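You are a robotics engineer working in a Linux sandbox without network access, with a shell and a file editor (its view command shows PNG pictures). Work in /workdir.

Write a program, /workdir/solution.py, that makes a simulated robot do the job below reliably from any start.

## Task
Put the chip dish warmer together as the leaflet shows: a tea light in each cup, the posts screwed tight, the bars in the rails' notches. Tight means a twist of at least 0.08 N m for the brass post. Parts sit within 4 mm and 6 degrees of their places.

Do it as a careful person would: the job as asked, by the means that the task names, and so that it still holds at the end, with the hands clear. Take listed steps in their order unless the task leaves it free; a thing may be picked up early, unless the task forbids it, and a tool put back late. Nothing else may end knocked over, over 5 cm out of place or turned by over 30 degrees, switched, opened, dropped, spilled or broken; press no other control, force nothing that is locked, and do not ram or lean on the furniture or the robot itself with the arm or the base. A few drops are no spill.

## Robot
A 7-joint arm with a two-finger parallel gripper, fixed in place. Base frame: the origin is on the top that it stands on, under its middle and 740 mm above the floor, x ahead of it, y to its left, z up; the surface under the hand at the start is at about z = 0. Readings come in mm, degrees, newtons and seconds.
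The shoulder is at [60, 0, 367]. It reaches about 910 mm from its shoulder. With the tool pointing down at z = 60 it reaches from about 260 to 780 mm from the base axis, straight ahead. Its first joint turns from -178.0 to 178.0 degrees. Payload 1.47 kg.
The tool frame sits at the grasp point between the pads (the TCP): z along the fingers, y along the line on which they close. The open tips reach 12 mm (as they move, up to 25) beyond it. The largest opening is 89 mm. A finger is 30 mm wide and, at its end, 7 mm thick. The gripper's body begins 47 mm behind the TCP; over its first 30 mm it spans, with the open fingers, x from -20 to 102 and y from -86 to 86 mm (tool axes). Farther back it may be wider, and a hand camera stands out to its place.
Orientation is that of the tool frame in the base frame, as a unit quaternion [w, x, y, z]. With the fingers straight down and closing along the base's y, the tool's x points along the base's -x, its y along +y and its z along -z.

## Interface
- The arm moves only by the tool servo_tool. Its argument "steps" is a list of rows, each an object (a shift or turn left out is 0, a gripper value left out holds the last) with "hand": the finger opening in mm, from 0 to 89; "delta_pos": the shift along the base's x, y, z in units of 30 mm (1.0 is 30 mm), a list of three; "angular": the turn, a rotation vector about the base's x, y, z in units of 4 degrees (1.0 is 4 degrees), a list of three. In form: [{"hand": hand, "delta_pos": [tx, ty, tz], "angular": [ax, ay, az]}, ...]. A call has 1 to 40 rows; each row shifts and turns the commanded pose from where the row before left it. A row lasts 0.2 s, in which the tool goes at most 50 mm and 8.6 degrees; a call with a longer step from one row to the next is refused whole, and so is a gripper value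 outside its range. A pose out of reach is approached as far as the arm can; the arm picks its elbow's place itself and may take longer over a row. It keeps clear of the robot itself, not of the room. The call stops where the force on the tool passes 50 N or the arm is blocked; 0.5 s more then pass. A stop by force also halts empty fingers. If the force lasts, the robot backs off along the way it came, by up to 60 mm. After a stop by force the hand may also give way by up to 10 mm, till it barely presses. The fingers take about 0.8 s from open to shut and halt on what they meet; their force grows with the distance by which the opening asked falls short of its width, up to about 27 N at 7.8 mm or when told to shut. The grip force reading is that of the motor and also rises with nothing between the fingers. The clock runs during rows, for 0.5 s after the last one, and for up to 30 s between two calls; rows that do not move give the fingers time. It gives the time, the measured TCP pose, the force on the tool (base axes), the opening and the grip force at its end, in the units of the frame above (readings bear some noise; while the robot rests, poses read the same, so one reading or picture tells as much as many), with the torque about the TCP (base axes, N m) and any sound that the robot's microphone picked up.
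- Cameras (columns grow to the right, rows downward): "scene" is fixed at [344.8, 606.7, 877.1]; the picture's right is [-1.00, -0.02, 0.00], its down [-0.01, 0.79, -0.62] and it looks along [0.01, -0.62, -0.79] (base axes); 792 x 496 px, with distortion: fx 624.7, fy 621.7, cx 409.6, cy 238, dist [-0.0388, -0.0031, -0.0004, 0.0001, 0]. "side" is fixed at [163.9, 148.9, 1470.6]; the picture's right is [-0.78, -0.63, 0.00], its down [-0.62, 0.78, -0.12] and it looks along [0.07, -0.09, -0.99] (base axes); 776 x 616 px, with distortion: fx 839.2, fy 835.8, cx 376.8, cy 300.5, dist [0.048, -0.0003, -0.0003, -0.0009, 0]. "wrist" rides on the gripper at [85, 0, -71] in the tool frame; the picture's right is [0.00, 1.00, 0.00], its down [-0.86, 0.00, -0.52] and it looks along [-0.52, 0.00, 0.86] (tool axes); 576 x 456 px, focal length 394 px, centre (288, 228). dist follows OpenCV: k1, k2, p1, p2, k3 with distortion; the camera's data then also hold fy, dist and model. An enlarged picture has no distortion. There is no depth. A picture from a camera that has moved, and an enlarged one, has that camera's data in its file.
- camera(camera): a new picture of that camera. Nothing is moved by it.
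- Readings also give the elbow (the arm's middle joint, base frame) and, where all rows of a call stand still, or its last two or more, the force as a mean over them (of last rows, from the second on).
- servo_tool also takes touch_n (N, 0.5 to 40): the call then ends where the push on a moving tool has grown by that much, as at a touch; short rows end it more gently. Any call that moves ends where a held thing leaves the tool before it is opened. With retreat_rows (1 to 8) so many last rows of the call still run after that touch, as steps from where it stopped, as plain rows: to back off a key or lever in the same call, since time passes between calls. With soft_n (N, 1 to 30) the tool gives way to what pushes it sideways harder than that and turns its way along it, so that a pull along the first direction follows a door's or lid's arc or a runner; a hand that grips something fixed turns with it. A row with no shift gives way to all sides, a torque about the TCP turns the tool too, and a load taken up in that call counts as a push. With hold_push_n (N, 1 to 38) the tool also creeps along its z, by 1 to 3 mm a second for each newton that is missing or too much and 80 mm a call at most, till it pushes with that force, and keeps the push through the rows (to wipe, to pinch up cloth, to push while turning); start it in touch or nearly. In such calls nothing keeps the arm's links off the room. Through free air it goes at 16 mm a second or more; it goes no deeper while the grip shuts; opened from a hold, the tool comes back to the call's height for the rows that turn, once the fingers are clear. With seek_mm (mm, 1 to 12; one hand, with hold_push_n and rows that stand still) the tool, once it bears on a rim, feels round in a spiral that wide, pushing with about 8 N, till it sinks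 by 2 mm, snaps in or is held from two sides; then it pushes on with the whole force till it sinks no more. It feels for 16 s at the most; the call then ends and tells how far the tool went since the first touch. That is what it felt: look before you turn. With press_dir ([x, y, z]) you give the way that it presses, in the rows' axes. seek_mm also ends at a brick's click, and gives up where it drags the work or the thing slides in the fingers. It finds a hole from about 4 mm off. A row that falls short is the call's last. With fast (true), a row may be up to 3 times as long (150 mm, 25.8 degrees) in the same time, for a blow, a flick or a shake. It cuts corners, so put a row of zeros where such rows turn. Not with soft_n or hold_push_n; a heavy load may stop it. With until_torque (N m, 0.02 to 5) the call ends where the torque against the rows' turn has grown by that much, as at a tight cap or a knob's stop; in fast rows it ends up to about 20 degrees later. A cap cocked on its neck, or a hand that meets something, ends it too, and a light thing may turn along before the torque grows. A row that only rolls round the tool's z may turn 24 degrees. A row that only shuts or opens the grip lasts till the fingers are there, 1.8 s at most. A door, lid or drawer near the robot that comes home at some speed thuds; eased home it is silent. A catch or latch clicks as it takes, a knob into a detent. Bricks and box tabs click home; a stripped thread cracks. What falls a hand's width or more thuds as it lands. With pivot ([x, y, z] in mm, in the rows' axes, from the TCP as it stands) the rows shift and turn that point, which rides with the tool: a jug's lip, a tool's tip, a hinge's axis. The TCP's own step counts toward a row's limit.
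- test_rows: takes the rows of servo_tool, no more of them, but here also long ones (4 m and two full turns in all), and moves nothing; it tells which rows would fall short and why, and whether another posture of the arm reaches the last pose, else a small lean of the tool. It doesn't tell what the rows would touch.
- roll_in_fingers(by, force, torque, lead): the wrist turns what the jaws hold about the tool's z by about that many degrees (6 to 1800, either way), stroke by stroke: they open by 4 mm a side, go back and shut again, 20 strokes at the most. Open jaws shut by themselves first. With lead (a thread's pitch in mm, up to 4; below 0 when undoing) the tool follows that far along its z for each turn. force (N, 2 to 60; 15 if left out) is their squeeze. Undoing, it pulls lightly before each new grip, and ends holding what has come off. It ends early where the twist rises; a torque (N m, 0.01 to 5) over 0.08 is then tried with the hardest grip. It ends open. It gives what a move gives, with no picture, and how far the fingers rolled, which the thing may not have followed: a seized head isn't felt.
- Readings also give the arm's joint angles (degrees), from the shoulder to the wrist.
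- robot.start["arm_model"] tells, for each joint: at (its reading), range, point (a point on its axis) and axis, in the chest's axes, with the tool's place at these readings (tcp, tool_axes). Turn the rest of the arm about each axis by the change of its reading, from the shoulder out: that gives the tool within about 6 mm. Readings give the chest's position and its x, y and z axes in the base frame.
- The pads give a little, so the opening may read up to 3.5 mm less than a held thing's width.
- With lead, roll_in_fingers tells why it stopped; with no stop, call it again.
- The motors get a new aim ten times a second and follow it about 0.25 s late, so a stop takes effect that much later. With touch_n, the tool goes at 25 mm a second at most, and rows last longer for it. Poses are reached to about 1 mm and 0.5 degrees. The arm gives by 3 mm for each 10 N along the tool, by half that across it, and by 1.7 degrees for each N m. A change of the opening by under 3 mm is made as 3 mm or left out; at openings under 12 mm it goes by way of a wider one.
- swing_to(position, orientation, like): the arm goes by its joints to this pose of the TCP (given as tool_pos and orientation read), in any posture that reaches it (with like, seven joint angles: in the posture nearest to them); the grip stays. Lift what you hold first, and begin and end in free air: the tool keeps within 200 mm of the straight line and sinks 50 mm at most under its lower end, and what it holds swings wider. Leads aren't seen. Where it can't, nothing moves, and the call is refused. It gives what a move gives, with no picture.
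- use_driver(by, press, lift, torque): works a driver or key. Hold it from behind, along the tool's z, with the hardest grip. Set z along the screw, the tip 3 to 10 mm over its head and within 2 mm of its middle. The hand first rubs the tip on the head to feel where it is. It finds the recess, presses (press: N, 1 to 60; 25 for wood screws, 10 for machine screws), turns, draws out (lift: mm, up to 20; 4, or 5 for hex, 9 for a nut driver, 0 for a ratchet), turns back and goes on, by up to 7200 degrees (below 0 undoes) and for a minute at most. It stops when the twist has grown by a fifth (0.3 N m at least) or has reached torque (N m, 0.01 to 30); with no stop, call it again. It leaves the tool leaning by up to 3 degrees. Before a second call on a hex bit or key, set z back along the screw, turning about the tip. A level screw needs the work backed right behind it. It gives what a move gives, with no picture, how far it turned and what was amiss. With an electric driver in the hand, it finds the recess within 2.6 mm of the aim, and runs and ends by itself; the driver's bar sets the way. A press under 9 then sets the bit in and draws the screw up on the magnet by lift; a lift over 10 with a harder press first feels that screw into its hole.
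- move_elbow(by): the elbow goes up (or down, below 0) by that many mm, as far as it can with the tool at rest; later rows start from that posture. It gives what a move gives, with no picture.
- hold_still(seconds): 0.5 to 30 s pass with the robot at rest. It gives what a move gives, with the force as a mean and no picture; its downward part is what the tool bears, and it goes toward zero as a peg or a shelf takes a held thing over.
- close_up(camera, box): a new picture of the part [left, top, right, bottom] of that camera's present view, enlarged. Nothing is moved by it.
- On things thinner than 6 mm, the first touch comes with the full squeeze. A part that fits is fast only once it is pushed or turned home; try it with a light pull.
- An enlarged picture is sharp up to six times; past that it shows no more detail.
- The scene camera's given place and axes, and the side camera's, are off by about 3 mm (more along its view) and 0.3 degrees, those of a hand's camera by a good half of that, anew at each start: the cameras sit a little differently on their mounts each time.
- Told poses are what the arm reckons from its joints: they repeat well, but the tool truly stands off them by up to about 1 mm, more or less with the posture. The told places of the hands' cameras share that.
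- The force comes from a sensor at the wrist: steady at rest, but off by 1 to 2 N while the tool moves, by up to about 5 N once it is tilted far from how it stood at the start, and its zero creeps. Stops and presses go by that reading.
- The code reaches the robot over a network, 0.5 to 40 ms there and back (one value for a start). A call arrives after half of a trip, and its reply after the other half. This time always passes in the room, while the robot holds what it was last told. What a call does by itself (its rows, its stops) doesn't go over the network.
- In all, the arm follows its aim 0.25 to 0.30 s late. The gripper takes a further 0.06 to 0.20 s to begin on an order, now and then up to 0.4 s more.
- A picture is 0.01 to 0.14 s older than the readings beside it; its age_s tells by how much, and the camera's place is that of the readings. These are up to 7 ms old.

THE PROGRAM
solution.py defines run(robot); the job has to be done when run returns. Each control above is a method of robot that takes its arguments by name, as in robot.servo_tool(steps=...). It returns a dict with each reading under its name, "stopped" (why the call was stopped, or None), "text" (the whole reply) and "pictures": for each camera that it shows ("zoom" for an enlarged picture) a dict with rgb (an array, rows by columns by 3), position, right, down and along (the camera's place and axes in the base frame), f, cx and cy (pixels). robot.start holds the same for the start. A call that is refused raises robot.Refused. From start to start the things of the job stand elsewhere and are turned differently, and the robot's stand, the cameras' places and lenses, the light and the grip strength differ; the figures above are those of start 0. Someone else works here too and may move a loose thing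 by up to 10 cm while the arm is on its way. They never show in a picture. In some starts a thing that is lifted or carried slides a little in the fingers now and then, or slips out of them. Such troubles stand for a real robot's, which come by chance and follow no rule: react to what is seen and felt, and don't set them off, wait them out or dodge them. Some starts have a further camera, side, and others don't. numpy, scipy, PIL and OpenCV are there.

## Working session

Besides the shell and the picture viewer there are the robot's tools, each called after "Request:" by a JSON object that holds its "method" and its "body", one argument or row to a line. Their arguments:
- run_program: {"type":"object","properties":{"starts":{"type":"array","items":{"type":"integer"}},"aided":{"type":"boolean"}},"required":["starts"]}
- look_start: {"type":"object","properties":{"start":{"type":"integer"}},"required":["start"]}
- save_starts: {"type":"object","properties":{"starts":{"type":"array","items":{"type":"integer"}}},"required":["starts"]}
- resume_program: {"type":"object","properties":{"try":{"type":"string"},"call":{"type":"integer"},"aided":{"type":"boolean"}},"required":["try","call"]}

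Start 0 reads:
time: 0.0
tool_pos: [453.4, 26.8, 351.5]
orientation: [0.0, 0.0, 1.0, 0.0]
wrist_force: [0.0, 0.0, 0.0]
wrist_torque: [0.0, 0.0, 0.0]
gripper_width: 88.8
grip_force: 0.0
joint angles: [83.5, -43.6, -62.5, 126.1, -38.4, 80.3, -143.2]
elbow: [85.1, -189.0, 596.0]
chest position: [0.1, -0.0, 367.0]
chest axes: [[1.0, 0.0002, 0.0], [-0.0002, 1.0, 0.0], [0.0, 0.0, 1.0]]
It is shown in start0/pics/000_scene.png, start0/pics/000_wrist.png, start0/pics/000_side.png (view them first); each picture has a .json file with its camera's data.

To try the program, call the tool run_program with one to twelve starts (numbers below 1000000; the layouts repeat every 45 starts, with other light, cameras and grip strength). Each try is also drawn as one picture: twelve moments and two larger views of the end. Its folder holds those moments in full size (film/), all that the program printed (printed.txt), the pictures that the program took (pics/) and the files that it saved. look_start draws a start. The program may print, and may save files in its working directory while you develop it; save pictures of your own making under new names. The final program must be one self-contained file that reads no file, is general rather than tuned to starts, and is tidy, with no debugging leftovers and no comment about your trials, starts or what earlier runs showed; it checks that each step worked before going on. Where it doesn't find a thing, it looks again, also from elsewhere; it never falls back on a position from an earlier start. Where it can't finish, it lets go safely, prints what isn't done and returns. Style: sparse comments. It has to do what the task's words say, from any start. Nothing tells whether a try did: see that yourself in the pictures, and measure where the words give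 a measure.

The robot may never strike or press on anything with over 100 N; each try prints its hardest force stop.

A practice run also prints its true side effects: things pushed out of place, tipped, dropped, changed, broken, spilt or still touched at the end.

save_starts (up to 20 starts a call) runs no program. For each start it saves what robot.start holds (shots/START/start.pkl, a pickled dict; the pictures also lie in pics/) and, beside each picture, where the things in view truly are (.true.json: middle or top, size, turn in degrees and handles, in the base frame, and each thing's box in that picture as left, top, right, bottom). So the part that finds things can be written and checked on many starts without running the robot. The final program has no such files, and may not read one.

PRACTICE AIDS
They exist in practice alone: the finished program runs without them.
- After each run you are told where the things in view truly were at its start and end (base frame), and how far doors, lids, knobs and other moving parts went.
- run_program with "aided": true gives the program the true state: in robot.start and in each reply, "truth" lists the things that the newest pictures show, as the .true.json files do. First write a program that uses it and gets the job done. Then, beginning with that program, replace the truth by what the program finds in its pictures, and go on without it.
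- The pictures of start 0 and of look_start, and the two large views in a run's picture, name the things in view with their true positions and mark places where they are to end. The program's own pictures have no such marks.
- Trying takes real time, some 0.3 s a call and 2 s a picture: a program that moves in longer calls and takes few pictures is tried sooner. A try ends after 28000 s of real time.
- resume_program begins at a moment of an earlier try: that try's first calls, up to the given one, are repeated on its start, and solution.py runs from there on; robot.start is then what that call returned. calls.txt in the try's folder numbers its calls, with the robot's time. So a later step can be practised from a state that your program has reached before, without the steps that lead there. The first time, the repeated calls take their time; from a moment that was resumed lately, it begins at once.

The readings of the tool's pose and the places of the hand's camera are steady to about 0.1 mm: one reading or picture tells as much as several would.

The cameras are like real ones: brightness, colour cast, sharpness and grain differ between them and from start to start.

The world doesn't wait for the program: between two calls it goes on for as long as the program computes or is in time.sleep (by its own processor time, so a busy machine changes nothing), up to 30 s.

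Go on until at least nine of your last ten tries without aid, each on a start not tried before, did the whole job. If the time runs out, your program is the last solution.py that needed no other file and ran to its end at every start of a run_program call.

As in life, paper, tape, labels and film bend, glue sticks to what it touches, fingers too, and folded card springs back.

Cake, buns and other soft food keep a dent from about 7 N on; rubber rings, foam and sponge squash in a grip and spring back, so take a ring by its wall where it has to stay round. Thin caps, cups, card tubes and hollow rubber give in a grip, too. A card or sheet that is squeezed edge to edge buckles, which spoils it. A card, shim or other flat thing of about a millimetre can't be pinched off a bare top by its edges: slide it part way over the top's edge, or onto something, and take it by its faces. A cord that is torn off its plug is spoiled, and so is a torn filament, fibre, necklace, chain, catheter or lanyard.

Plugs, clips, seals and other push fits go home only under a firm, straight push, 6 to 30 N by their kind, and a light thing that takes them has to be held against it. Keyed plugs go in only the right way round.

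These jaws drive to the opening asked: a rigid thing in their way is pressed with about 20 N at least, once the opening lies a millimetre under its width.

```bash
cd /workdir; ls -laR . | head -50; cat start0/pics/*.json; nproc; python3 -c "import numpy, scipy, cv2, sys; print(numpy.__version__, scipy.__version__, cv2.__version__, sys.version)"; pip list 2>/dev/null
```

```text
.:
total 16
drwxr-xr-x  4 agent agent 4096 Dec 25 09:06 .
drwxr-xr-x 22 root  root  4096 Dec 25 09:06 ..
drwxr-xr-x  2 agent agent 4096 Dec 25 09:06 pics
drwxr-xr-x  3 agent agent 4096 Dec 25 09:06 start0

./pics:
total 8
drwxr-xr-x 2 agent agent 4096 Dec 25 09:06 .
drwxr-xr-x 4 agent agent 4096 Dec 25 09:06 ..

./start0:
total 12
drwxr-xr-x 3 agent agent 4096 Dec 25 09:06 .
drwxr-xr-x 4 agent agent 4096 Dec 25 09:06 ..
drwxr-xr-x 2 agent agent 4096 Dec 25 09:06 pics

./start0/pics:
total 1564
drwxr-xr-x 2 agent agent   4096 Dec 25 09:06 .
drwxr-xr-x 3 agent agent   4096 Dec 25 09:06 ..
-rw-r--r-- 1 agent agent    273 Jan  1  1970 000_scene.json
-rw-r--r-- 1 agent agent 488647 Jan  1  1970 000_scene.png
-rw-r--r-- 1 agent agent    275 Jan  1  1970 000_side.json
-rw-r--r-- 1 agent agent 737491 Jan  1  1970 000_side.png
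-rw-r--r-- 1 agent agent    192 Jan  1  1970 000_wrist.json
-rw-r--r-- 1 agent agent 345959 Jan  1  1970 000_wrist.png
{"position": [344.8, 606.7, 877.1], "right": [-0.9999, -0.017, 0.0], "down": [-0.0134, 0.7858, -0.6183], "along": [0.0105, -0.6182, -0.7859], "f": 624.7, "cx": 409.6, "cy": 238.0, "fy": 621.7, "dist": [-0.0388, -0.0031, -0.0004, 0.0001, 0], "model": "radial", "age_s": 0.1}{"position": [163.9, 148.9, 1470.6], "right": [-0.7806, -0.6251, 0.0], "down": [-0.6206, 0.775, -0.1196], "along": [0.0748, -0.0934, -0.9928], "f": 839.2, "cx": 376.8, "cy": 300.5, "fy": 835.8, "dist": [0.048, -0.0003, -0.0003, -0.0009, 0], "model": "radial", "age_s": 0.082}{"position": [368.2, 27.3, 422.1], "right": [0.0007, 1.0, -0.0024], "down": [0.8555, 0.0006, 0.5178], "along": [0.5178, -0.0024, -0.8554], "f": 394.3, "cx": 288.0, "cy": 228.0, "age_s": 0.052}2
2.3.5 1.16.1 4.12.0 3.13.15 (main, Aug  5 2026, 12:25:43) [GCC 15.3.0]
```

View /workdir/start0/pics/000_scene.png

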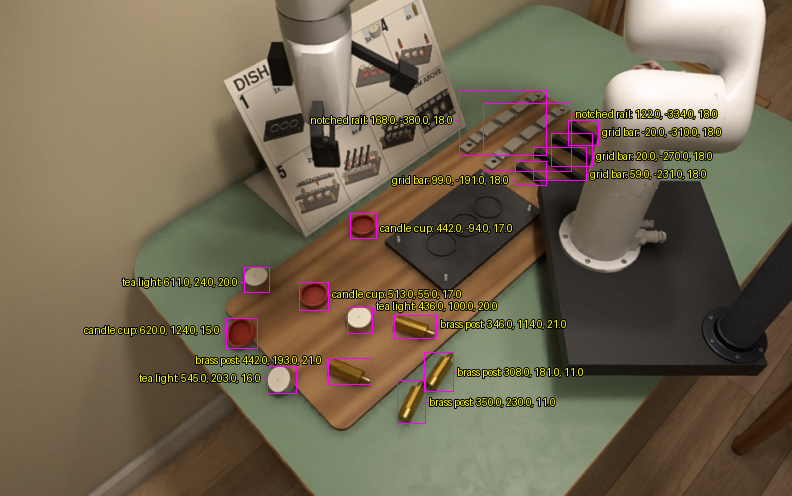

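View /workdir/start0/pics/000_wrist.png

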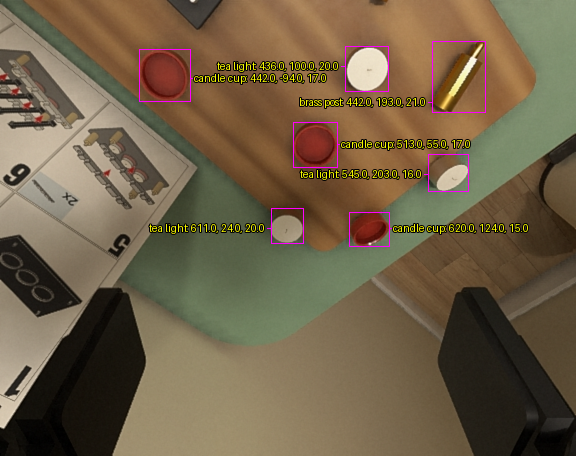

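View /workdir/start0/pics/000_side.png

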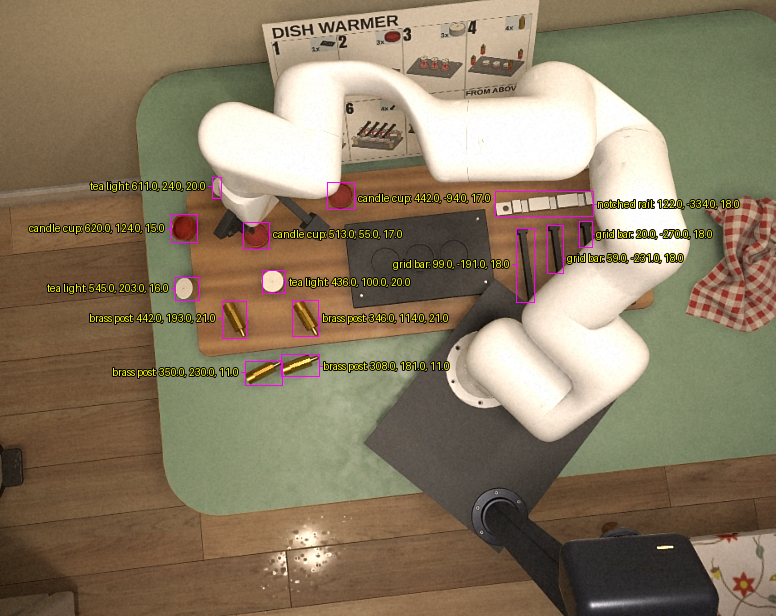

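Request:
{"method": "save_starts", "body": {
  "starts": [0,1,2,3,4,5,6,7,8,9,10,11,12,13,14,15,16,17,18,19]
}}

```text
shots/0: start.pkl, pics/000_scene.true.json, pics/000_wrist.true.json, pics/000_side.true.json
shots/1: start.pkl, pics/000_scene.true.json, pics/000_wrist.true.json, pics/000_side.true.json
shots/2: start.pkl, pics/000_scene.true.json, pics/000_wrist.true.json, pics/000_side.true.json
shots/3: start.pkl, pics/000_scene.true.json, pics/000_wrist.true.json, pics/000_side.true.json
shots/4: start.pkl, pics/000_scene.true.json, pics/000_wrist.true.json, pics/000_side.true.json
shots/5: start.pkl, pics/000_scene.true.json, pics/000_wrist.true.json, pics/000_side.true.json
shots/6: start.pkl, pics/000_scene.true.json, pics/000_wrist.true.json, pics/000_side.true.json
shots/7: start.pkl, pics/000_scene.true.json, pics/000_wrist.true.json, pics/000_side.true.json
shots/8: start.pkl, pics/000_scene.true.json, pics/000_wrist.true.json, pics/000_side.true.json
shots/9: start.pkl, pics/000_scene.true.json, pics/000_wrist.true.json, pics/000_side.true.json
shots/10: start.pkl, pics/000_scene.true.json, pics/000_wrist.true.json, pics/000_side.true.json
shots/11: start.pkl, pics/000_scene.true.json, pics/000_wrist.true.json, pics/000_side.true.json
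shots/12: start.pkl, pics/000_scene.true.json, pics/000_wrist.true.json, pics/000_side.true.json
shots/13: start.pkl, pics/000_scene.true.json, pics/000_wrist.true.json, pics/000_side.true.json
shots/14: start.pkl, pics/000_scene.true.json, pics/000_wrist.true.json, pics/000_side.true.json
shots/15: start.pkl, pics/000_scene.true.json, pics/000_wrist.true.json, pics/000_side.true.json
shots/16: start.pkl, pics/000_scene.true.json, pics/000_wrist.true.json, pics/000_side.true.json
shots/17: start.pkl, pics/000_scene.true.json, pics/000_wrist.true.json, pics/000_side.true.json
shots/18: start.pkl, pics/000_scene.true.json, pics/000_wrist.true.json, pics/000_side.true.json
shots/19: start.pkl, pics/000_scene.true.json, pics/000_wrist.true.json, pics/000_side.true.json
```

Request:
{"method": "look_start", "body": {
  "start": 1
}}

```text
time: 0.0
tool_pos: [474.8, 244.6, 281.4]
orientation: [0.0, 0.0, 1.0, 0.0]
wrist_force: [0.0, 0.0, 0.0]
wrist_torque: [0.0, 0.0, 0.0]
gripper_width: 88.8
grip_force: 0.1
joint angles: [10.2, 5.3, 20.9, 118.8, -2.3, 56.2, -147.8]
elbow: [131.9, 32.0, 654.0]
chest position: [-0.1, 0.1, 367.0]
chest axes: [[1.0, 0.0002, 0.0], [-0.0002, 1.0, 0.0], [0.0, 0.0, 1.0]]
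pictures: runs/002_start1/pics/000_scene.png, runs/002_start1/pics/000_wrist.png, runs/002_start1/pics/000_side.png
```

Request:
{"method": "save_starts", "body": {
  "starts": [20,21,22,23,24,25,26,27,28,29,30,31,32,33,34,35,36,37,38,39]
}}

```text
shots/20: start.pkl, pics/000_scene.true.json, pics/000_wrist.true.json, pics/000_side.true.json
shots/21: start.pkl, pics/000_scene.true.json, pics/000_wrist.true.json, pics/000_side.true.json
shots/22: start.pkl, pics/000_scene.true.json, pics/000_wrist.true.json, pics/000_side.true.json
shots/23: start.pkl, pics/000_scene.true.json, pics/000_wrist.true.json, pics/000_side.true.json
shots/24: start.pkl, pics/000_scene.true.json, pics/000_wrist.true.json, pics/000_side.true.json
shots/25: start.pkl, pics/000_scene.true.json, pics/000_wrist.true.json, pics/000_side.true.json
shots/26: start.pkl, pics/000_scene.true.json, pics/000_wrist.true.json, pics/000_side.true.json
shots/27: start.pkl, pics/000_scene.true.json, pics/000_wrist.true.json, pics/000_side.true.json
shots/28: start.pkl, pics/000_scene.true.json, pics/000_wrist.true.json, pics/000_side.true.json
shots/29: start.pkl, pics/000_scene.true.json, pics/000_wrist.true.json, pics/000_side.true.json
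shots/30: start.pkl, pics/000_scene.true.json, pics/000_wrist.true.json, pics/000_side.true.json
shots/31: start.pkl, pics/000_scene.true.json, pics/000_wrist.true.json, pics/000_side.true.json
shots/32: start.pkl, pics/000_scene.true.json, pics/000_wrist.true.json, pics/000_side.true.json
shots/33: start.pkl, pics/000_scene.true.json, pics/000_wrist.true.json, pics/000_side.true.json
shots/34: start.pkl, pics/000_scene.true.json, pics/000_wrist.true.json, pics/000_side.true.json
shots/35: start.pkl, pics/000_scene.true.json, pics/000_wrist.true.json, pics/000_side.true.json
shots/36: start.pkl, pics/000_scene.true.json, pics/000_wrist.true.json, pics/000_side.true.json
shots/37: start.pkl, pics/000_scene.true.json, pics/000_wrist.true.json, pics/000_side.true.json
shots/38: start.pkl, pics/000_scene.true.json, pics/000_wrist.true.json, pics/000_side.true.json
shots/39: start.pkl, pics/000_scene.true.json, pics/000_wrist.true.json, pics/000_side.true.json
```

Request:
{"method": "save_starts", "body": {
  "starts": [40,41,42,43,44,45,46,47,48,49]
}}

```text
shots/40: start.pkl, pics/000_scene.true.json, pics/000_wrist.true.json, pics/000_side.true.json
shots/41: start.pkl, pics/000_scene.true.json, pics/000_wrist.true.json, pics/000_side.true.json
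shots/42: start.pkl, pics/000_scene.true.json, pics/000_wrist.true.json, pics/000_side.true.json
shots/43: start.pkl, pics/000_scene.true.json, pics/000_wrist.true.json, pics/000_side.true.json
shots/44: start.pkl, pics/000_scene.true.json, pics/000_wrist.true.json, pics/000_side.true.json
shots/45: start.pkl, pics/000_scene.true.json, pics/000_wrist.true.json, pics/000_side.true.json
shots/46: start.pkl, pics/000_scene.true.json, pics/000_wrist.true.json, pics/000_side.true.json
shots/47: start.pkl, pics/000_scene.true.json, pics/000_wrist.true.json, pics/000_side.true.json
shots/48: start.pkl, pics/000_scene.true.json, pics/000_wrist.true.json, pics/000_side.true.json
shots/49: start.pkl, pics/000_scene.true.json, pics/000_wrist.true.json, pics/000_side.true.json
```

```bash
cd /workdir; ls shots/0 shots/0/pics; cat shots/0/pics/000_scene.true.json; echo; python3 -c "
import pickle
d=pickle.load(open('shots/0/start.pkl','rb'))
for k,v in d.items():
    if k=='pictures':
        for c,p in v.items(): print(c,{a:(b if a!='rgb' else b.shape) for a,b in p.items()})
    else: print(k,repr(v))
"
```

```text
shots/0:
pics
start.pkl

shots/0/pics:
000_scene.json
000_scene.png
000_scene.true.json
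000_side.json
000_side.png
000_side.true.json
000_wrist.json
000_wrist.png
000_wrist.true.json
{"time_s": 0.0, "things": [{"name": "candle cup", "centre": [620.0, 124.0, 15.0], "size": [46.0, 46.0, 14.0], "yaw": -32.0, "tilt": 24, "foot_top_z": [-3.0, 33.0], "box": [226, 318, 257, 348]}, {"name": "tea light", "centre": [545.0, 203.0, 16.0], "size": [38.0, 38.0, 19.0], "yaw": 112.0, "tilt": 26, "foot_top_z": [-3.0, 36.0], "box": [267, 366, 296, 393]}, {"name": "candle cup", "centre": [513.0, 55.0, 17.0], "size": [46.0, 46.0, 14.0], "yaw": -83.0, "tilt": 0, "foot_top_z": [10.0, 24.0], "box": [299, 282, 328, 310]}, {"name": "tea light", "centre": [436.0, 100.0, 20.0], "size": [38.0, 38.0, 19.0], "yaw": 110.0, "tilt": 0, "foot_top_z": [10.0, 29.0], "box": [347, 307, 372, 333]}, {"name": "candle cup", "centre": [442.0, -94.0, 17.0], "size": [46.0, 46.0, 14.0], "yaw": -171.0, "tilt": 0, "foot_top_z": [10.0, 24.0], "box": [350, 213, 376, 238]}, {"name": "tea light", "centre": [611.0, 24.0, 20.0], "size": [38.0, 38.0, 19.0], "yaw": -27.0, "tilt": 0, "foot_top_z": [10.0, 29.0], "box": [244, 267, 269, 292]}, {"name": "notched rail", "centre": [168.0, -380.0, 18.0], "size": [250.0, 22.0, 16.0], "yaw": -135.0, "tilt": 0, "foot_top_z": [10.0, 26.0], "box": [459, 90, 546, 155]}, {"name": "notched rail", "centre": [122.0, -334.0, 18.0], "size": [250.0, 22.0, 16.0], "yaw": -135.0, "tilt": 0, "foot_top_z": [10.0, 26.0], "box": [483, 103, 571, 171]}, {"name": "grid bar", "centre": [99.0, -191.0, 18.0], "size": [18.0, 154.0, 16.0], "yaw": -135.0, "tilt": 0, "foot_top_z": [10.0, 26.0], "box": [515, 161, 546, 185]}, {"name": "grid bar", "centre": [59.0, -231.0, 18.0], "size": [18.0, 154.0, 16.0], "yaw": -135.0, "tilt": 0, "foot_top_z": [10.0, 26.0], "box": [533, 147, 586, 180]}, {"name": "grid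 bar", "centre": [20.0, -270.0, 18.0], "size": [18.0, 154.0, 16.0], "yaw": -135.0, "tilt": 0, "foot_top_z": [10.0, 26.0], "box": [551, 133, 592, 166]}, {"name": "grid bar", "centre": [-20.0, -310.0, 18.0], "size": [18.0, 154.0, 16.0], "yaw": -135.0, "tilt": 0, "foot_top_z": [10.0, 26.0], "box": [568, 120, 598, 145]}, {"name": "brass post", "centre": [442.0, 193.0, 21.0], "size": [22.0, 22.0, 65.0], "yaw": -131.0, "tilt": 90, "foot_top_z": [10.0, 32.0], "box": [328, 358, 371, 384]}, {"name": "brass post", "centre": [308.0, 181.0, 11.0], "size": [22.0, 22.0, 65.0], "yaw": 149.0, "tilt": 90, "foot_top_z": [-3.0, 24.0], "box": [424, 352, 453, 391]}, {"name": "brass post", "centre": [350.0, 230.0, 11.0], "size": [22.0, 22.0, 65.0], "yaw": 156.0, "tilt": 90, "foot_top_z": [-3.0, 24.0], "box": [397, 380, 425, 423]}, {"name": "brass post", "centre": [346.0, 114.0, 21.0], "size": [22.0, 22.0, 65.0], "yaw": 80.0, "tilt": 90, "foot_top_z": [10.0, 32.0], "box": [394, 315, 436, 338]}]}
stopped None
text 'time: 0.0\ntool_pos: [453.4, 26.8, 351.5]\norientation: [0.0, 0.0, 1.0, 0.0]\nwrist_force: [0.0, 0.0, 0.0]\nwrist_torque: [0.0, 0.0, 0.0]\ngripper_width: 88.8\ngrip_force: 0.0\njoint angles: [83.5, -43.6, -62.5, 126.1, -38.4, 80.3, -143.2]\nelbow: [85.1, -189.0, 596.0]\nchest position: [0.1, -0.0, 367.0]\nchest axes: [[1.0, 0.0002, 0.0], [-0.0002, 1.0, 0.0], [0.0, 0.0, 1.0]]'
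time 0.0
tool_pos [453.4, 26.8, 351.5]
orientation [0.0, 0.0, 1.0, 0.0]
wrist_force [0.0, 0.0, 0.0]
wrist_torque [0.0, 0.0, 0.0]
gripper_width 88.8
grip_force 0.0
joint angles [83.5, -43.6, -62.5, 126.1, -38.4, 80.3, -143.2]
elbow [85.1, -189.0, 596.0]
chest position [0.1, -0.0, 367.0]
chest axes [[1.0, 0.0002, 0.0], [-0.0002, 1.0, 0.0], [0.0, 0.0, 1.0]]
scene {'position': array([344.8, 606.7, 877.1]), 'right': array([-0.9999, -0.017 ,  0.    ]), 'down': array([-0.0134,  0.7858, -0.6183]), 'along': array([ 0.0105, -0.6182, -0.7859]), 'f': 624.7, 'cx': 409.6, 'cy': 238.0, 'fy': 621.7, 'dist': array([-0.0388, -0.0031, -0.0004,  0.0001,  0.    ]), 'model': 'radial', 'age_s': 0.1, 'rgb': (496, 792, 3)}
wrist {'position': array([368.2,  27.3, 422.1]), 'right': array([ 7.0e-04,  1.0e+00, -2.4e-03]), 'down': array([8.555e-01, 6.000e-04, 5.178e-01]), 'along': array([ 0.5178, -0.0024, -0.8554]), 'f': 394.3, 'cx': 288.0, 'cy': 228.0, 'age_s': 0.052, 'rgb': (456, 576, 3)}
side {'position': array([ 163.9,  148.9, 1470.6]), 'right': array([-0.7806, -0.6251,  0.    ]), 'down': array([-0.6206,  0.775 , -0.1196]), 'along': array([ 0.0748, -0.0934, -0.9928]), 'f': 839.2, 'cx': 376.8, 'cy': 300.5, 'fy': 835.8, 'dist': array([ 0.048 , -0.0003, -0.0003, -0.0009,  0.    ]), 'model': 'radial', 'age_s': 0.082, 'rgb': (616, 776, 3)}
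arm_model {'at': [83.47, -43.63, -62.46, 126.07, -38.42, 80.31, -143.16], 'range': [[-175.0, 175.0], [-116.0, 118.0], [-175.0, 175.0], [-3.0, 181.0], [-175.0, 175.0], [-95.0, 178.0], [-175.0, 175.0]], 'point': [[60.0, 0.0, 0.0], [60.0, 0.0, 0.0], [37.0, -200.9, 212.1], [85.3, -188.7, 228.9], [392.5, -18.7, 231.1], [392.5, -18.7, 231.1], [453.4, 26.8, 134.1]], 'axis': [[0.0, 0.0, 1.0], [-0.9935, 0.1137, 0.0], [-0.0784, -0.6855, 0.7238], [-0.3865, 0.6902, 0.6118], [0.789, 0.591, -0.1683], [-0.5996, 0.8003, -0.001], [0.0006, -0.0008, -1.0]], 'slides': [False, False, False, False, False, False, False], 'tcp': [453.5, 26.7, -15.7], 'tool_axes': [[-1.0, 0.0, -0.0006], [0.0, 1.0, -0.0008], [0.0006, -0.0008, -1.0]]}
```

```bash
cd /workdir; cat > tools.py <<'E'
import pickle, json, numpy as np, cv2
def load(s): return pickle.load(open(f'/workdir/shots/{s}/start.pkl','rb'))
def sheet(ims, cols, path, size=None):
    if size: ims=[cv2.resize(i,size,interpolation=cv2.INTER_AREA) for i in ims]
    h=max(i.shape[0] for i in ims); w=max(i.shape[1] for i in ims)
    rows=(len(ims)+cols-1)//cols
    out=np.zeros((rows*h,cols*w,3),np.uint8)
    for k,i in enumerate(ims):
        out[k//cols*h:k//cols*h+i.shape[0],k%cols*w:k%cols*w+i.shape[1]]=i
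    cv2.imwrite(path,out[:,:,::-1])
E
mkdir -p v; python3 -c "
from tools import *
for b in range(5):
    ims=[]
    for s in range(b*9,b*9+9):
        d=load(s); im=d['pictures']['scene']['rgb'].copy(); cv2.putText(im,str(s),(5,30),0,1,(255,255,0),2); ims.append(im)
    sheet(ims,3,f'v/scene{b}.png',(660,414))
for s in range(50):
    d=load(s); print(s,d['tool_pos'],d['orientation'],{c:(p['rgb'].shape[:2],round(p['f']),np.round(p['position']).tolist()) for c,p in d['pictures'].items() if c!='wrist'}, d['pictures']['wrist']['f'],d['pictures']['wrist']['rgb'].shape, 'dist' in d['pictures']['wrist'])
"
```

```text
0 [453.4, 26.8, 351.5] [0.0, 0.0, 1.0, 0.0] {'scene': ((496, 792), 625, [345.0, 607.0, 877.0]), 'side': ((616, 776), 839, [164.0, 149.0, 1471.0])} 394.3 (456, 576, 3) False
1 [474.8, 244.6, 281.4] [0.0, 0.0, 1.0, 0.0] {'scene': ((496, 792), 614, [-232.0, -922.0, 1078.0]), 'side': ((616, 776), 839, [197.0, 933.0, 1078.0])} 394.3 (456, 576, 3) False
2 [491.6, -208.7, 284.7] [0.0, 0.0, 1.0, 0.0] {'scene': ((496, 792), 512, [497.0, 508.0, 946.0]), 'side': ((616, 776), 764, [280.0, -239.0, 1482.0])} 394.3 (456, 576, 3) False
3 [456.8, 76.2, 278.6] [0.001, 0.0, 1.0, 0.0] {'scene': ((496, 792), 650, [315.0, 740.0, 788.0]), 'side': ((616, 776), 839, [-111.0, 97.0, 1460.0])} 394.3 (456, 576, 3) False
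4 [456.7, -75.4, 270.7] [0.0, 0.0, 1.0, 0.0] {'scene': ((496, 792), 615, [594.0, 659.0, 734.0]), 'side': ((616, 776), 839, [511.0, 206.0, 1459.0])} 394.3 (456, 576, 3) False
5 [427.1, -110.0, 335.5] [0.0, 0.0, 1.0, 0.0] {'scene': ((496, 792), 581, [561.0, 650.0, 708.0]), 'side': ((616, 776), 839, [467.0, -112.0, 1460.0])} 394.3 (456, 576, 3) False
6 [377.4, 323.8, 312.8] [0.0, 0.0, 1.0, 0.0] {'scene': ((496, 792), 521, [770.0, 308.0, 884.0]), 'side': ((616, 776), 839, [483.0, 1089.0, 1434.0])} 394.3 (456, 576, 3) False
7 [413.1, 208.1, 355.0] [0.0, -0.001, 1.0, -0.001] {'scene': ((496, 792), 668, [653.0, 1033.0, 836.0]), 'side': ((616, 776), 744, [424.0, -199.0, 1112.0])} 394.3 (456, 576, 3) False
8 [255.8, 460.8, 304.3] [0.0, 0.0, 1.0, 0.0] {'scene': ((496, 792), 584, [-320.0, 724.0, 878.0]), 'side': ((616, 776), 486, [372.0, -46.0, 1123.0])} 394.3 (456, 576, 3) False
9 [462.5, 11.3, 271.4] [0.0, 0.0, 1.0, 0.0] {'scene': ((496, 792), 584, [520.0, 670.0, 752.0]), 'side': ((616, 776), 735, [-176.0, -4.0, 1097.0])} 394.3 (456, 576, 3) False
10 [457.9, -68.5, 284.7] [0.0, -0.001, 1.0, 0.0] {'scene': ((496, 792), 590, [490.0, 576.0, 785.0]), 'side': ((616, 776), 820, [422.0, 55.0, 1431.0])} 394.3 (456, 576, 3) False
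11 [500.4, -186.9, 261.2] [0.001, 0.002, 1.0, 0.0] {'scene': ((496, 792), 548, [598.0, 698.0, 632.0]), 'side': ((616, 776), 680, [511.0, -161.0, 1071.0])} 394.3 (456, 576, 3) False
12 [317.6, -345.7, 275.1] [0.0, 0.001, 1.0, 0.001] {'scene': ((496, 792), 480, [-262.0, -614.0, 786.0]), 'side': ((616, 776), 566, [281.0, 284.0, 1079.0])} 394.3 (456, 576, 3) False
13 [355.4, -358.4, 315.8] [0.001, 0.0, 1.0, 0.0] {'scene': ((496, 792), 511, [529.0, 580.0, 872.0]), 'side': ((616, 776), 710, [303.0, -384.0, 1448.0])} 394.3 (456, 576, 3) False
14 [459.0, -58.2, 348.7] [0.0, 0.0, 1.0, 0.0] {'scene': ((496, 792), 586, [618.0, 654.0, 716.0]), 'side': ((616, 776), 745, [383.0, 14.0, 1514.0])} 394.3 (456, 576, 3) False
15 [432.6, 313.4, 336.6] [0.0, 0.0, 1.0, 0.0] {'scene': ((496, 792), 474, [-266.0, -614.0, 766.0]), 'side': ((616, 776), 722, [641.0, 795.0, 476.0])} 394.3 (456, 576, 3) False
16 [372.5, 179.8, 306.5] [0.0, -0.001, 1.0, 0.0] {'scene': ((496, 792), 443, [-84.0, -587.0, 901.0]), 'side': ((616, 776), 778, [617.0, 734.0, 452.0])} 394.3 (456, 576, 3) False
17 [452.4, 97.1, 310.4] [0.0, 0.001, 1.0, 0.0] {'scene': ((496, 792), 584, [344.0, 654.0, 789.0]), 'side': ((616, 776), 641, [-91.0, -85.0, 1069.0])} 394.3 (456, 576, 3) False
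18 [256.8, 257.9, 325.7] [0.0, 0.0, 1.0, 0.001] {'scene': ((496, 792), 485, [-274.0, -639.0, 692.0]), 'side': ((616, 776), 651, [418.0, 593.0, 862.0])} 394.3 (456, 576, 3) False
19 [401.5, -229.8, 358.6] [0.0, 0.0, 1.0, 0.0] {'scene': ((496, 792), 541, [550.0, 567.0, 815.0]), 'side': ((616, 776), 738, [67.0, -220.0, 1463.0])} 394.3 (456, 576, 3) False
20 [525.9, 93.9, 250.9] [0.001, 0.0, 1.0, 0.0] {'scene': ((496, 792), 668, [-450.0, 1113.0, 905.0]), 'side': ((616, 776), 524, [-25.0, 520.0, 1080.0])} 394.3 (456, 576, 3) False
21 [462.8, 2.0, 329.2] [-0.001, -0.001, 1.0, 0.0] {'scene': ((496, 792), 668, [392.0, 806.0, 704.0]), 'side': ((616, 776), 640, [-98.0, 62.0, 1160.0])} 394.3 (456, 576, 3) False
22 [411.4, 211.8, 331.4] [0.0, 0.0, 1.0, 0.0] {'scene': ((496, 792), 548, [650.0, 680.0, 660.0]), 'side': ((616, 776), 502, [320.0, -134.0, 1127.0])} 394.3 (456, 576, 3) False
23 [395.1, 240.6, 346.1] [0.0, 0.0, 1.0, 0.0] {'scene': ((496, 792), 518, [-127.0, 626.0, 904.0]), 'side': ((616, 776), 460, [280.0, 147.0, 1104.0])} 394.3 (456, 576, 3) False
24 [447.9, 290.2, 323.7] [0.0, 0.0, 1.0, 0.0] {'scene': ((496, 792), 453, [-172.0, -574.0, 859.0]), 'side': ((616, 776), 839, [443.0, 1087.0, 804.0])} 394.3 (456, 576, 3) False
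25 [427.1, -156.5, 345.1] [-0.001, 0.0, 1.0, 0.0] {'scene': ((496, 792), 551, [936.0, 241.0, 851.0]), 'side': ((616, 776), 839, [528.0, -471.0, 1455.0])} 394.3 (456, 576, 3) False
26 [449.0, 42.6, 329.2] [0.0, 0.0, 1.0, 0.0] {'scene': ((496, 792), 537, [407.0, 690.0, 853.0]), 'side': ((616, 776), 808, [291.0, 342.0, 1467.0])} 394.3 (456, 576, 3) False
27 [362.4, 148.5, 353.9] [0.001, -0.002, 1.0, -0.002] {'scene': ((496, 792), 668, [558.0, 1000.0, 843.0]), 'side': ((616, 776), 685, [500.0, -204.0, 1059.0])} 394.3 (456, 576, 3) False
28 [456.2, -79.3, 285.2] [0.0, -0.001, 1.0, 0.0] {'scene': ((496, 792), 423, [45.0, -700.0, 941.0]), 'side': ((616, 776), 718, [353.0, 731.0, 743.0])} 394.3 (456, 576, 3) False
29 [313.3, -296.0, 260.4] [0.0, -0.001, 1.0, 0.001] {'scene': ((496, 792), 552, [350.0, 522.0, 921.0]), 'side': ((616, 776), 450, [212.0, -373.0, 1120.0])} 394.3 (456, 576, 3) False
30 [481.2, -18.1, 343.6] [0.0, 0.0, 1.0, 0.0] {'scene': ((496, 792), 514, [608.0, 625.0, 767.0]), 'side': ((616, 776), 798, [356.0, 213.0, 1481.0])} 394.3 (456, 576, 3) False
31 [357.7, -248.8, 264.0] [0.0, -0.003, 1.0, 0.0] {'scene': ((496, 792), 668, [492.0, 1022.0, 968.0]), 'side': ((616, 776), 601, [191.0, 354.0, 1091.0])} 394.3 (456, 576, 3) False
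32 [227.7, -361.0, 272.3] [0.0, 0.0, 1.0, 0.0] {'scene': ((496, 792), 566, [454.0, 689.0, 745.0]), 'side': ((616, 776), 839, [555.0, 212.0, 1418.0])} 394.3 (456, 576, 3) False
33 [289.2, -209.5, 322.9] [-0.001, 0.002, 1.0, 0.002] {'scene': ((496, 792), 545, [532.0, 539.0, 850.0]), 'side': ((616, 776), 531, [102.0, -159.0, 1126.0])} 394.3 (456, 576, 3) False
34 [460.5, -51.0, 339.5] [0.0, -0.001, 1.0, 0.0] {'scene': ((496, 792), 585, [-4.0, -750.0, 1247.0]), 'side': ((616, 776), 754, [-88.0, -56.0, 1100.0])} 394.3 (456, 576, 3) False
35 [429.6, -173.3, 347.5] [0.001, -0.001, 1.0, 0.0] {'scene': ((496, 792), 570, [457.0, 564.0, 889.0]), 'side': ((616, 776), 839, [488.0, -64.0, 1457.0])} 394.3 (456, 576, 3) False
36 [462.6, 4.7, 302.5] [0.0, 0.0, 1.0, 0.0] {'scene': ((496, 792), 668, [454.0, 732.0, 1225.0]), 'side': ((616, 776), 839, [578.0, -83.0, 1442.0])} 394.3 (456, 576, 3) False
37 [309.2, -257.3, 351.6] [0.0, -0.001, 1.0, 0.0] {'scene': ((496, 792), 486, [-241.0, -659.0, 793.0]), 'side': ((616, 776), 631, [186.0, 306.0, 1046.0])} 394.3 (456, 576, 3) False
38 [525.1, -98.6, 257.9] [0.001, -0.001, 1.0, 0.0] {'scene': ((496, 792), 486, [-265.0, -535.0, 877.0]), 'side': ((616, 776), 831, [404.0, 537.0, 880.0])} 394.3 (456, 576, 3) False
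39 [314.0, -241.8, 332.0] [0.0, -0.001, 1.0, -0.001] {'scene': ((496, 792), 648, [544.0, 753.0, 726.0]), 'side': ((616, 776), 680, [93.0, -338.0, 1535.0])} 394.3 (456, 576, 3) False
40 [416.9, 201.1, 322.4] [0.0, 0.0, 1.0, 0.0] {'scene': ((496, 792), 630, [366.0, 794.0, 652.0]), 'side': ((616, 776), 705, [548.0, -161.0, 1074.0])} 394.3 (456, 576, 3) False
41 [476.7, -222.7, 312.3] [0.0, 0.0, 1.0, 0.0] {'scene': ((496, 792), 668, [667.0, 996.0, 852.0]), 'side': ((616, 776), 693, [439.0, -197.0, 1097.0])} 394.3 (456, 576, 3) False
42 [458.6, -65.4, 278.2] [0.0, -0.002, 1.0, 0.0] {'scene': ((496, 792), 539, [582.0, 700.0, 734.0]), 'side': ((616, 776), 715, [112.0, -111.0, 1532.0])} 394.3 (456, 576, 3) False
43 [412.0, 146.5, 303.3] [0.0, -0.001, 1.0, 0.0] {'scene': ((496, 792), 483, [-126.0, -710.0, 762.0]), 'side': ((616, 776), 839, [-1198.0, 48.0, 1202.0])} 394.3 (456, 576, 3) False
44 [323.5, -252.2, 268.3] [0.0, 0.0, 1.0, 0.0] {'scene': ((496, 792), 668, [492.0, 832.0, 1168.0]), 'side': ((616, 776), 688, [135.0, -415.0, 1437.0])} 394.3 (456, 576, 3) False
45 [332.0, -208.3, 289.9] [0.0, 0.0, 1.0, 0.0] {'scene': ((496, 792), 583, [380.0, 525.0, 939.0]), 'side': ((616, 776), 839, [-132.0, 77.0, 1429.0])} 394.3 (456, 576, 3) False
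46 [474.2, -14.3, 308.0] [-0.001, 0.001, 1.0, 0.0] {'scene': ((496, 792), 668, [593.0, 974.0, 914.0]), 'side': ((616, 776), 629, [-54.0, 72.0, 1123.0])} 394.3 (456, 576, 3) False
47 [457.1, 73.2, 354.4] [0.0, 0.001, 1.0, 0.0] {'scene': ((496, 792), 556, [458.0, 756.0, 741.0]), 'side': ((616, 776), 839, [-267.0, 36.0, 1399.0])} 394.3 (456, 576, 3) False
48 [457.3, 275.1, 294.2] [0.0, 0.0, 1.0, 0.001] {'scene': ((496, 792), 482, [-165.0, -690.0, 757.0]), 'side': ((616, 776), 753, [280.0, 768.0, 757.0])} 394.3 (456, 576, 3) False
49 [370.7, 126.9, 256.0] [0.0, 0.0, 1.0, 0.0] {'scene': ((496, 792), 634, [386.0, 780.0, 684.0]), 'side': ((616, 776), 458, [170.0, -288.0, 1149.0])} 394.3 (456, 576, 3) False
```

View /workdir/v/scene0.png

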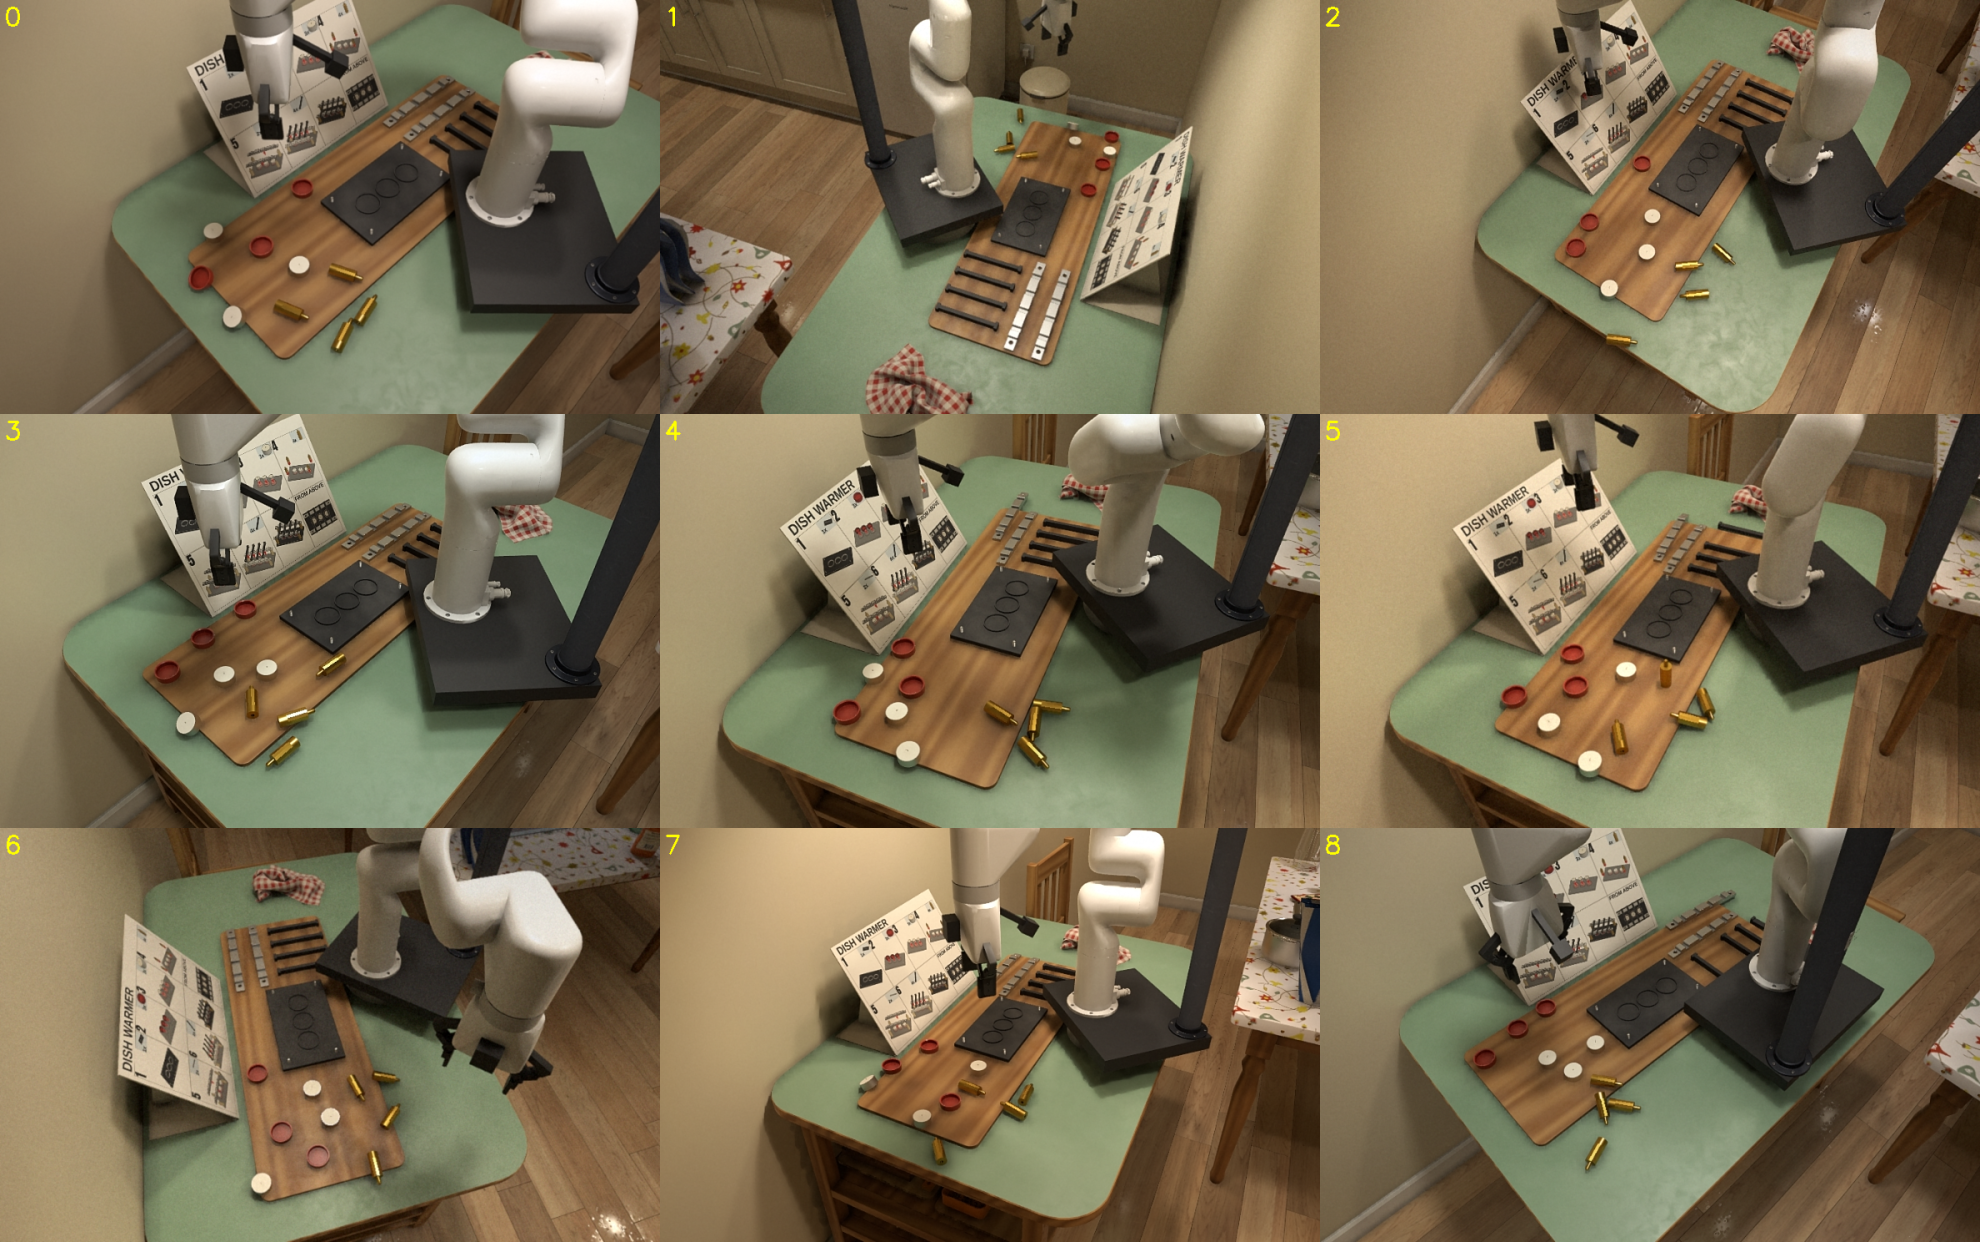

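```bash
cd /workdir; cat > solution.py <<'E'
import numpy as np
def run(robot):
    r=robot.close_up(camera='scene',box=[210,0,480,240])
    r=robot.close_up(camera='scene',box=[380,160,560,300])
    r=robot.close_up(camera='scene',box=[440,80,620,200])
    r=robot.close_up(camera='scene',box=[310,290,470,430])
    print(r['text'], {k:v for k,v in r['pictures']['zoom'].items() if k!='rgb'}, r['pictures']['zoom']['rgb'].shape)
    print(robot.start['truth'])
E
```

```text
(no output)
```

Request:
{"method": "run_program", "body": {
  "starts": [0],
  "aided": true
}}

```text
start 0: the program ran to its end; ended at 0 s after 4 calls; force stops 0; side effects: none; picture: runs/005_start0/film.png
truly, at the start (base frame, mm): candle cup middle [620.0, 124.0, 15.0], turned -32.0 degrees; tea light middle [545.0, 203.0, 16.0], turned 112.0 degrees; candle cup middle [513.0, 55.0, 17.0], turned -83.0 degrees; tea light middle [436.0, 100.0, 20.0], turned 110.0 degrees; candle cup middle [442.0, -94.0, 17.0], turned -171.0 degrees; tea light middle [611.0, 24.0, 20.0], turned -27.0 degrees; notched rail middle [168.0, -380.0, 18.0], turned -135.0 degrees; notched rail middle [122.0, -334.0, 18.0], turned -135.0 degrees; grid bar middle [99.0, -191.0, 18.0], turned -135.0 degrees; grid bar middle [59.0, -231.0, 18.0], turned -135.0 degrees; grid bar middle [20.0, -270.0, 18.0], turned -135.0 degrees; grid bar middle [-20.0, -310.0, 18.0], turned -135.0 degrees; brass post middle [442.0, 193.0, 21.0], turned -131.0 degrees; brass post middle [308.0, 181.0, 11.0], turned 149.0 degrees; brass post middle [350.0, 230.0, 11.0], turned 156.0 degrees; brass post middle [346.0, 114.0, 21.0], turned 80.0 degrees
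truly, at the end (base frame, mm): candle cup middle [620.0, 124.0, 15.0], turned -32.0 degrees; tea light middle [545.0, 203.0, 16.0], turned 112.0 degrees; candle cup middle [513.0, 55.0, 17.0], turned -83.0 degrees; tea light middle [436.0, 100.0, 20.0], turned 110.0 degrees; candle cup middle [442.0, -94.0, 17.0], turned -171.0 degrees; tea light middle [611.0, 24.0, 20.0], turned -27.0 degrees; notched rail middle [168.0, -380.0, 18.0], turned -135.0 degrees; notched rail middle [122.0, -334.0, 18.0], turned -135.0 degrees; grid bar middle [99.0, -191.0, 18.0], turned -135.0 degrees; grid bar middle [59.0, -231.0, 18.0], turned -135.0 degrees; grid bar middle [20.0, -270.0, 18.0], turned -135.0 degrees; grid bar middle [-20.0, -310.0, 18.0], turned -135.0 degrees; brass post middle [442.0, 193.0, 21.0], turned -131.0 degrees; brass post middle [308.0, 181.0, 11.0], turned 149.0 degrees; brass post middle [350.0, 230.0, 11.0], turned 156.0 degrees; brass post middle [346.0, 114.0, 21.0], turned 80.0 degrees
3.52 times; it has an f, cx and cy of its own {'position': array([344.8, 606.7, 877.1]), 'right': array([-0.9999, -0.017 ,  0.    ]), 'down': array([-0.0134,  0.7858, -0.6183]), 'along': array([ 0.0105, -0.6182, -0.7859]), 'f': 2197.4, 'cx': 465.3, 'cy': -184.0, 'age_s': 0.047} (498, 792, 3)
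[{'name': 'candle cup', 'centre': [620.0, 124.0, 15.0], 'size': [46.0, 46.0, 14.0], 'yaw': -32.0, 'tilt': 24, 'foot_top_z': [-3.0, 33.0]}, {'name': 'tea light', 'centre': [545.0, 203.0, 16.0], 'size': [38.0, 38.0, 19.0], 'yaw': 112.0, 'tilt': 26, 'foot_top_z': [-3.0, 36.0]}, {'name': 'candle cup', 'centre': [513.0, 55.0, 17.0], 'size': [46.0, 46.0, 14.0], 'yaw': -83.0, 'tilt': 0, 'foot_top_z': [10.0, 24.0]}, {'name': 'tea light', 'centre': [436.0, 100.0, 20.0], 'size': [38.0, 38.0, 19.0], 'yaw': 110.0, 'tilt': 0, 'foot_top_z': [10.0, 29.0]}, {'name': 'candle cup', 'centre': [442.0, -94.0, 17.0], 'size': [46.0, 46.0, 14.0], 'yaw': -171.0, 'tilt': 0, 'foot_top_z': [10.0, 24.0]}, {'name': 'tea light', 'centre': [611.0, 24.0, 20.0], 'size': [38.0, 38.0, 19.0], 'yaw': -27.0, 'tilt': 0, 'foot_top_z': [10.0, 29.0]}, {'name': 'notched rail', 'centre': [168.0, -380.0, 18.0], 'size': [250.0, 22.0, 16.0], 'yaw': -135.0, 'tilt': 0, 'foot_top_z': [10.0, 26.0]}, {'name': 'notched rail', 'centre': [122.0, -334.0, 18.0], 'size': [250.0, 22.0, 16.0], 'yaw': -135.0, 'tilt': 0, 'foot_top_z': [10.0, 26.0]}, {'name': 'grid bar', 'centre': [99.0, -191.0, 18.0], 'size': [18.0, 154.0, 16.0], 'yaw': -135.0, 'tilt': 0, 'foot_top_z': [10.0, 26.0]}, {'name': 'grid bar', 'centre': [59.0, -231.0, 18.0], 'size': [18.0, 154.0, 16.0], 'yaw': -135.0, 'tilt': 0, 'foot_top_z': [10.0, 26.0]}, {'name': 'grid bar', 'centre': [20.0, -270.0, 18.0], 'size': [18.0, 154.0, 16.0], 'yaw': -135.0, 'tilt': 0, 'foot_top_z': [10.0, 26.0]}, {'name': 'grid bar', 'centre': [-20.0, -310.0, 18.0], 'size': [18.0, 154.0, 16.0], 'yaw': -135.0, 'tilt': 0, 'foot_top_z': [10.0, 26.0]}, {'name': 'brass post', 'centre': [442.0, 193.0, 21.0], 'size': [22.0, 22.0, 65.0], 'yaw': -131.0, 'tilt': 90, 'foot_top_z': [10.0, 32.0]}, {'name':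 'brass post', 'centre': [308.0, 181.0, 11.0], 'size': [22.0, 22.0, 65.0], 'yaw': 149.0, 'tilt': 90, 'foot_top_z': [-3.0, 24.0]}, {'name': 'brass post', 'centre': [350.0, 230.0, 11.0], 'size': [22.0, 22.0, 65.0], 'yaw': 156.0, 'tilt': 90, 'foot_top_z': [-3.0, 24.0]}, {'name': 'brass post', 'centre': [346.0, 114.0, 21.0], 'size': [22.0, 22.0, 65.0], 'yaw': 80.0, 'tilt': 90, 'foot_top_z': [10.0, 32.0]}]
```

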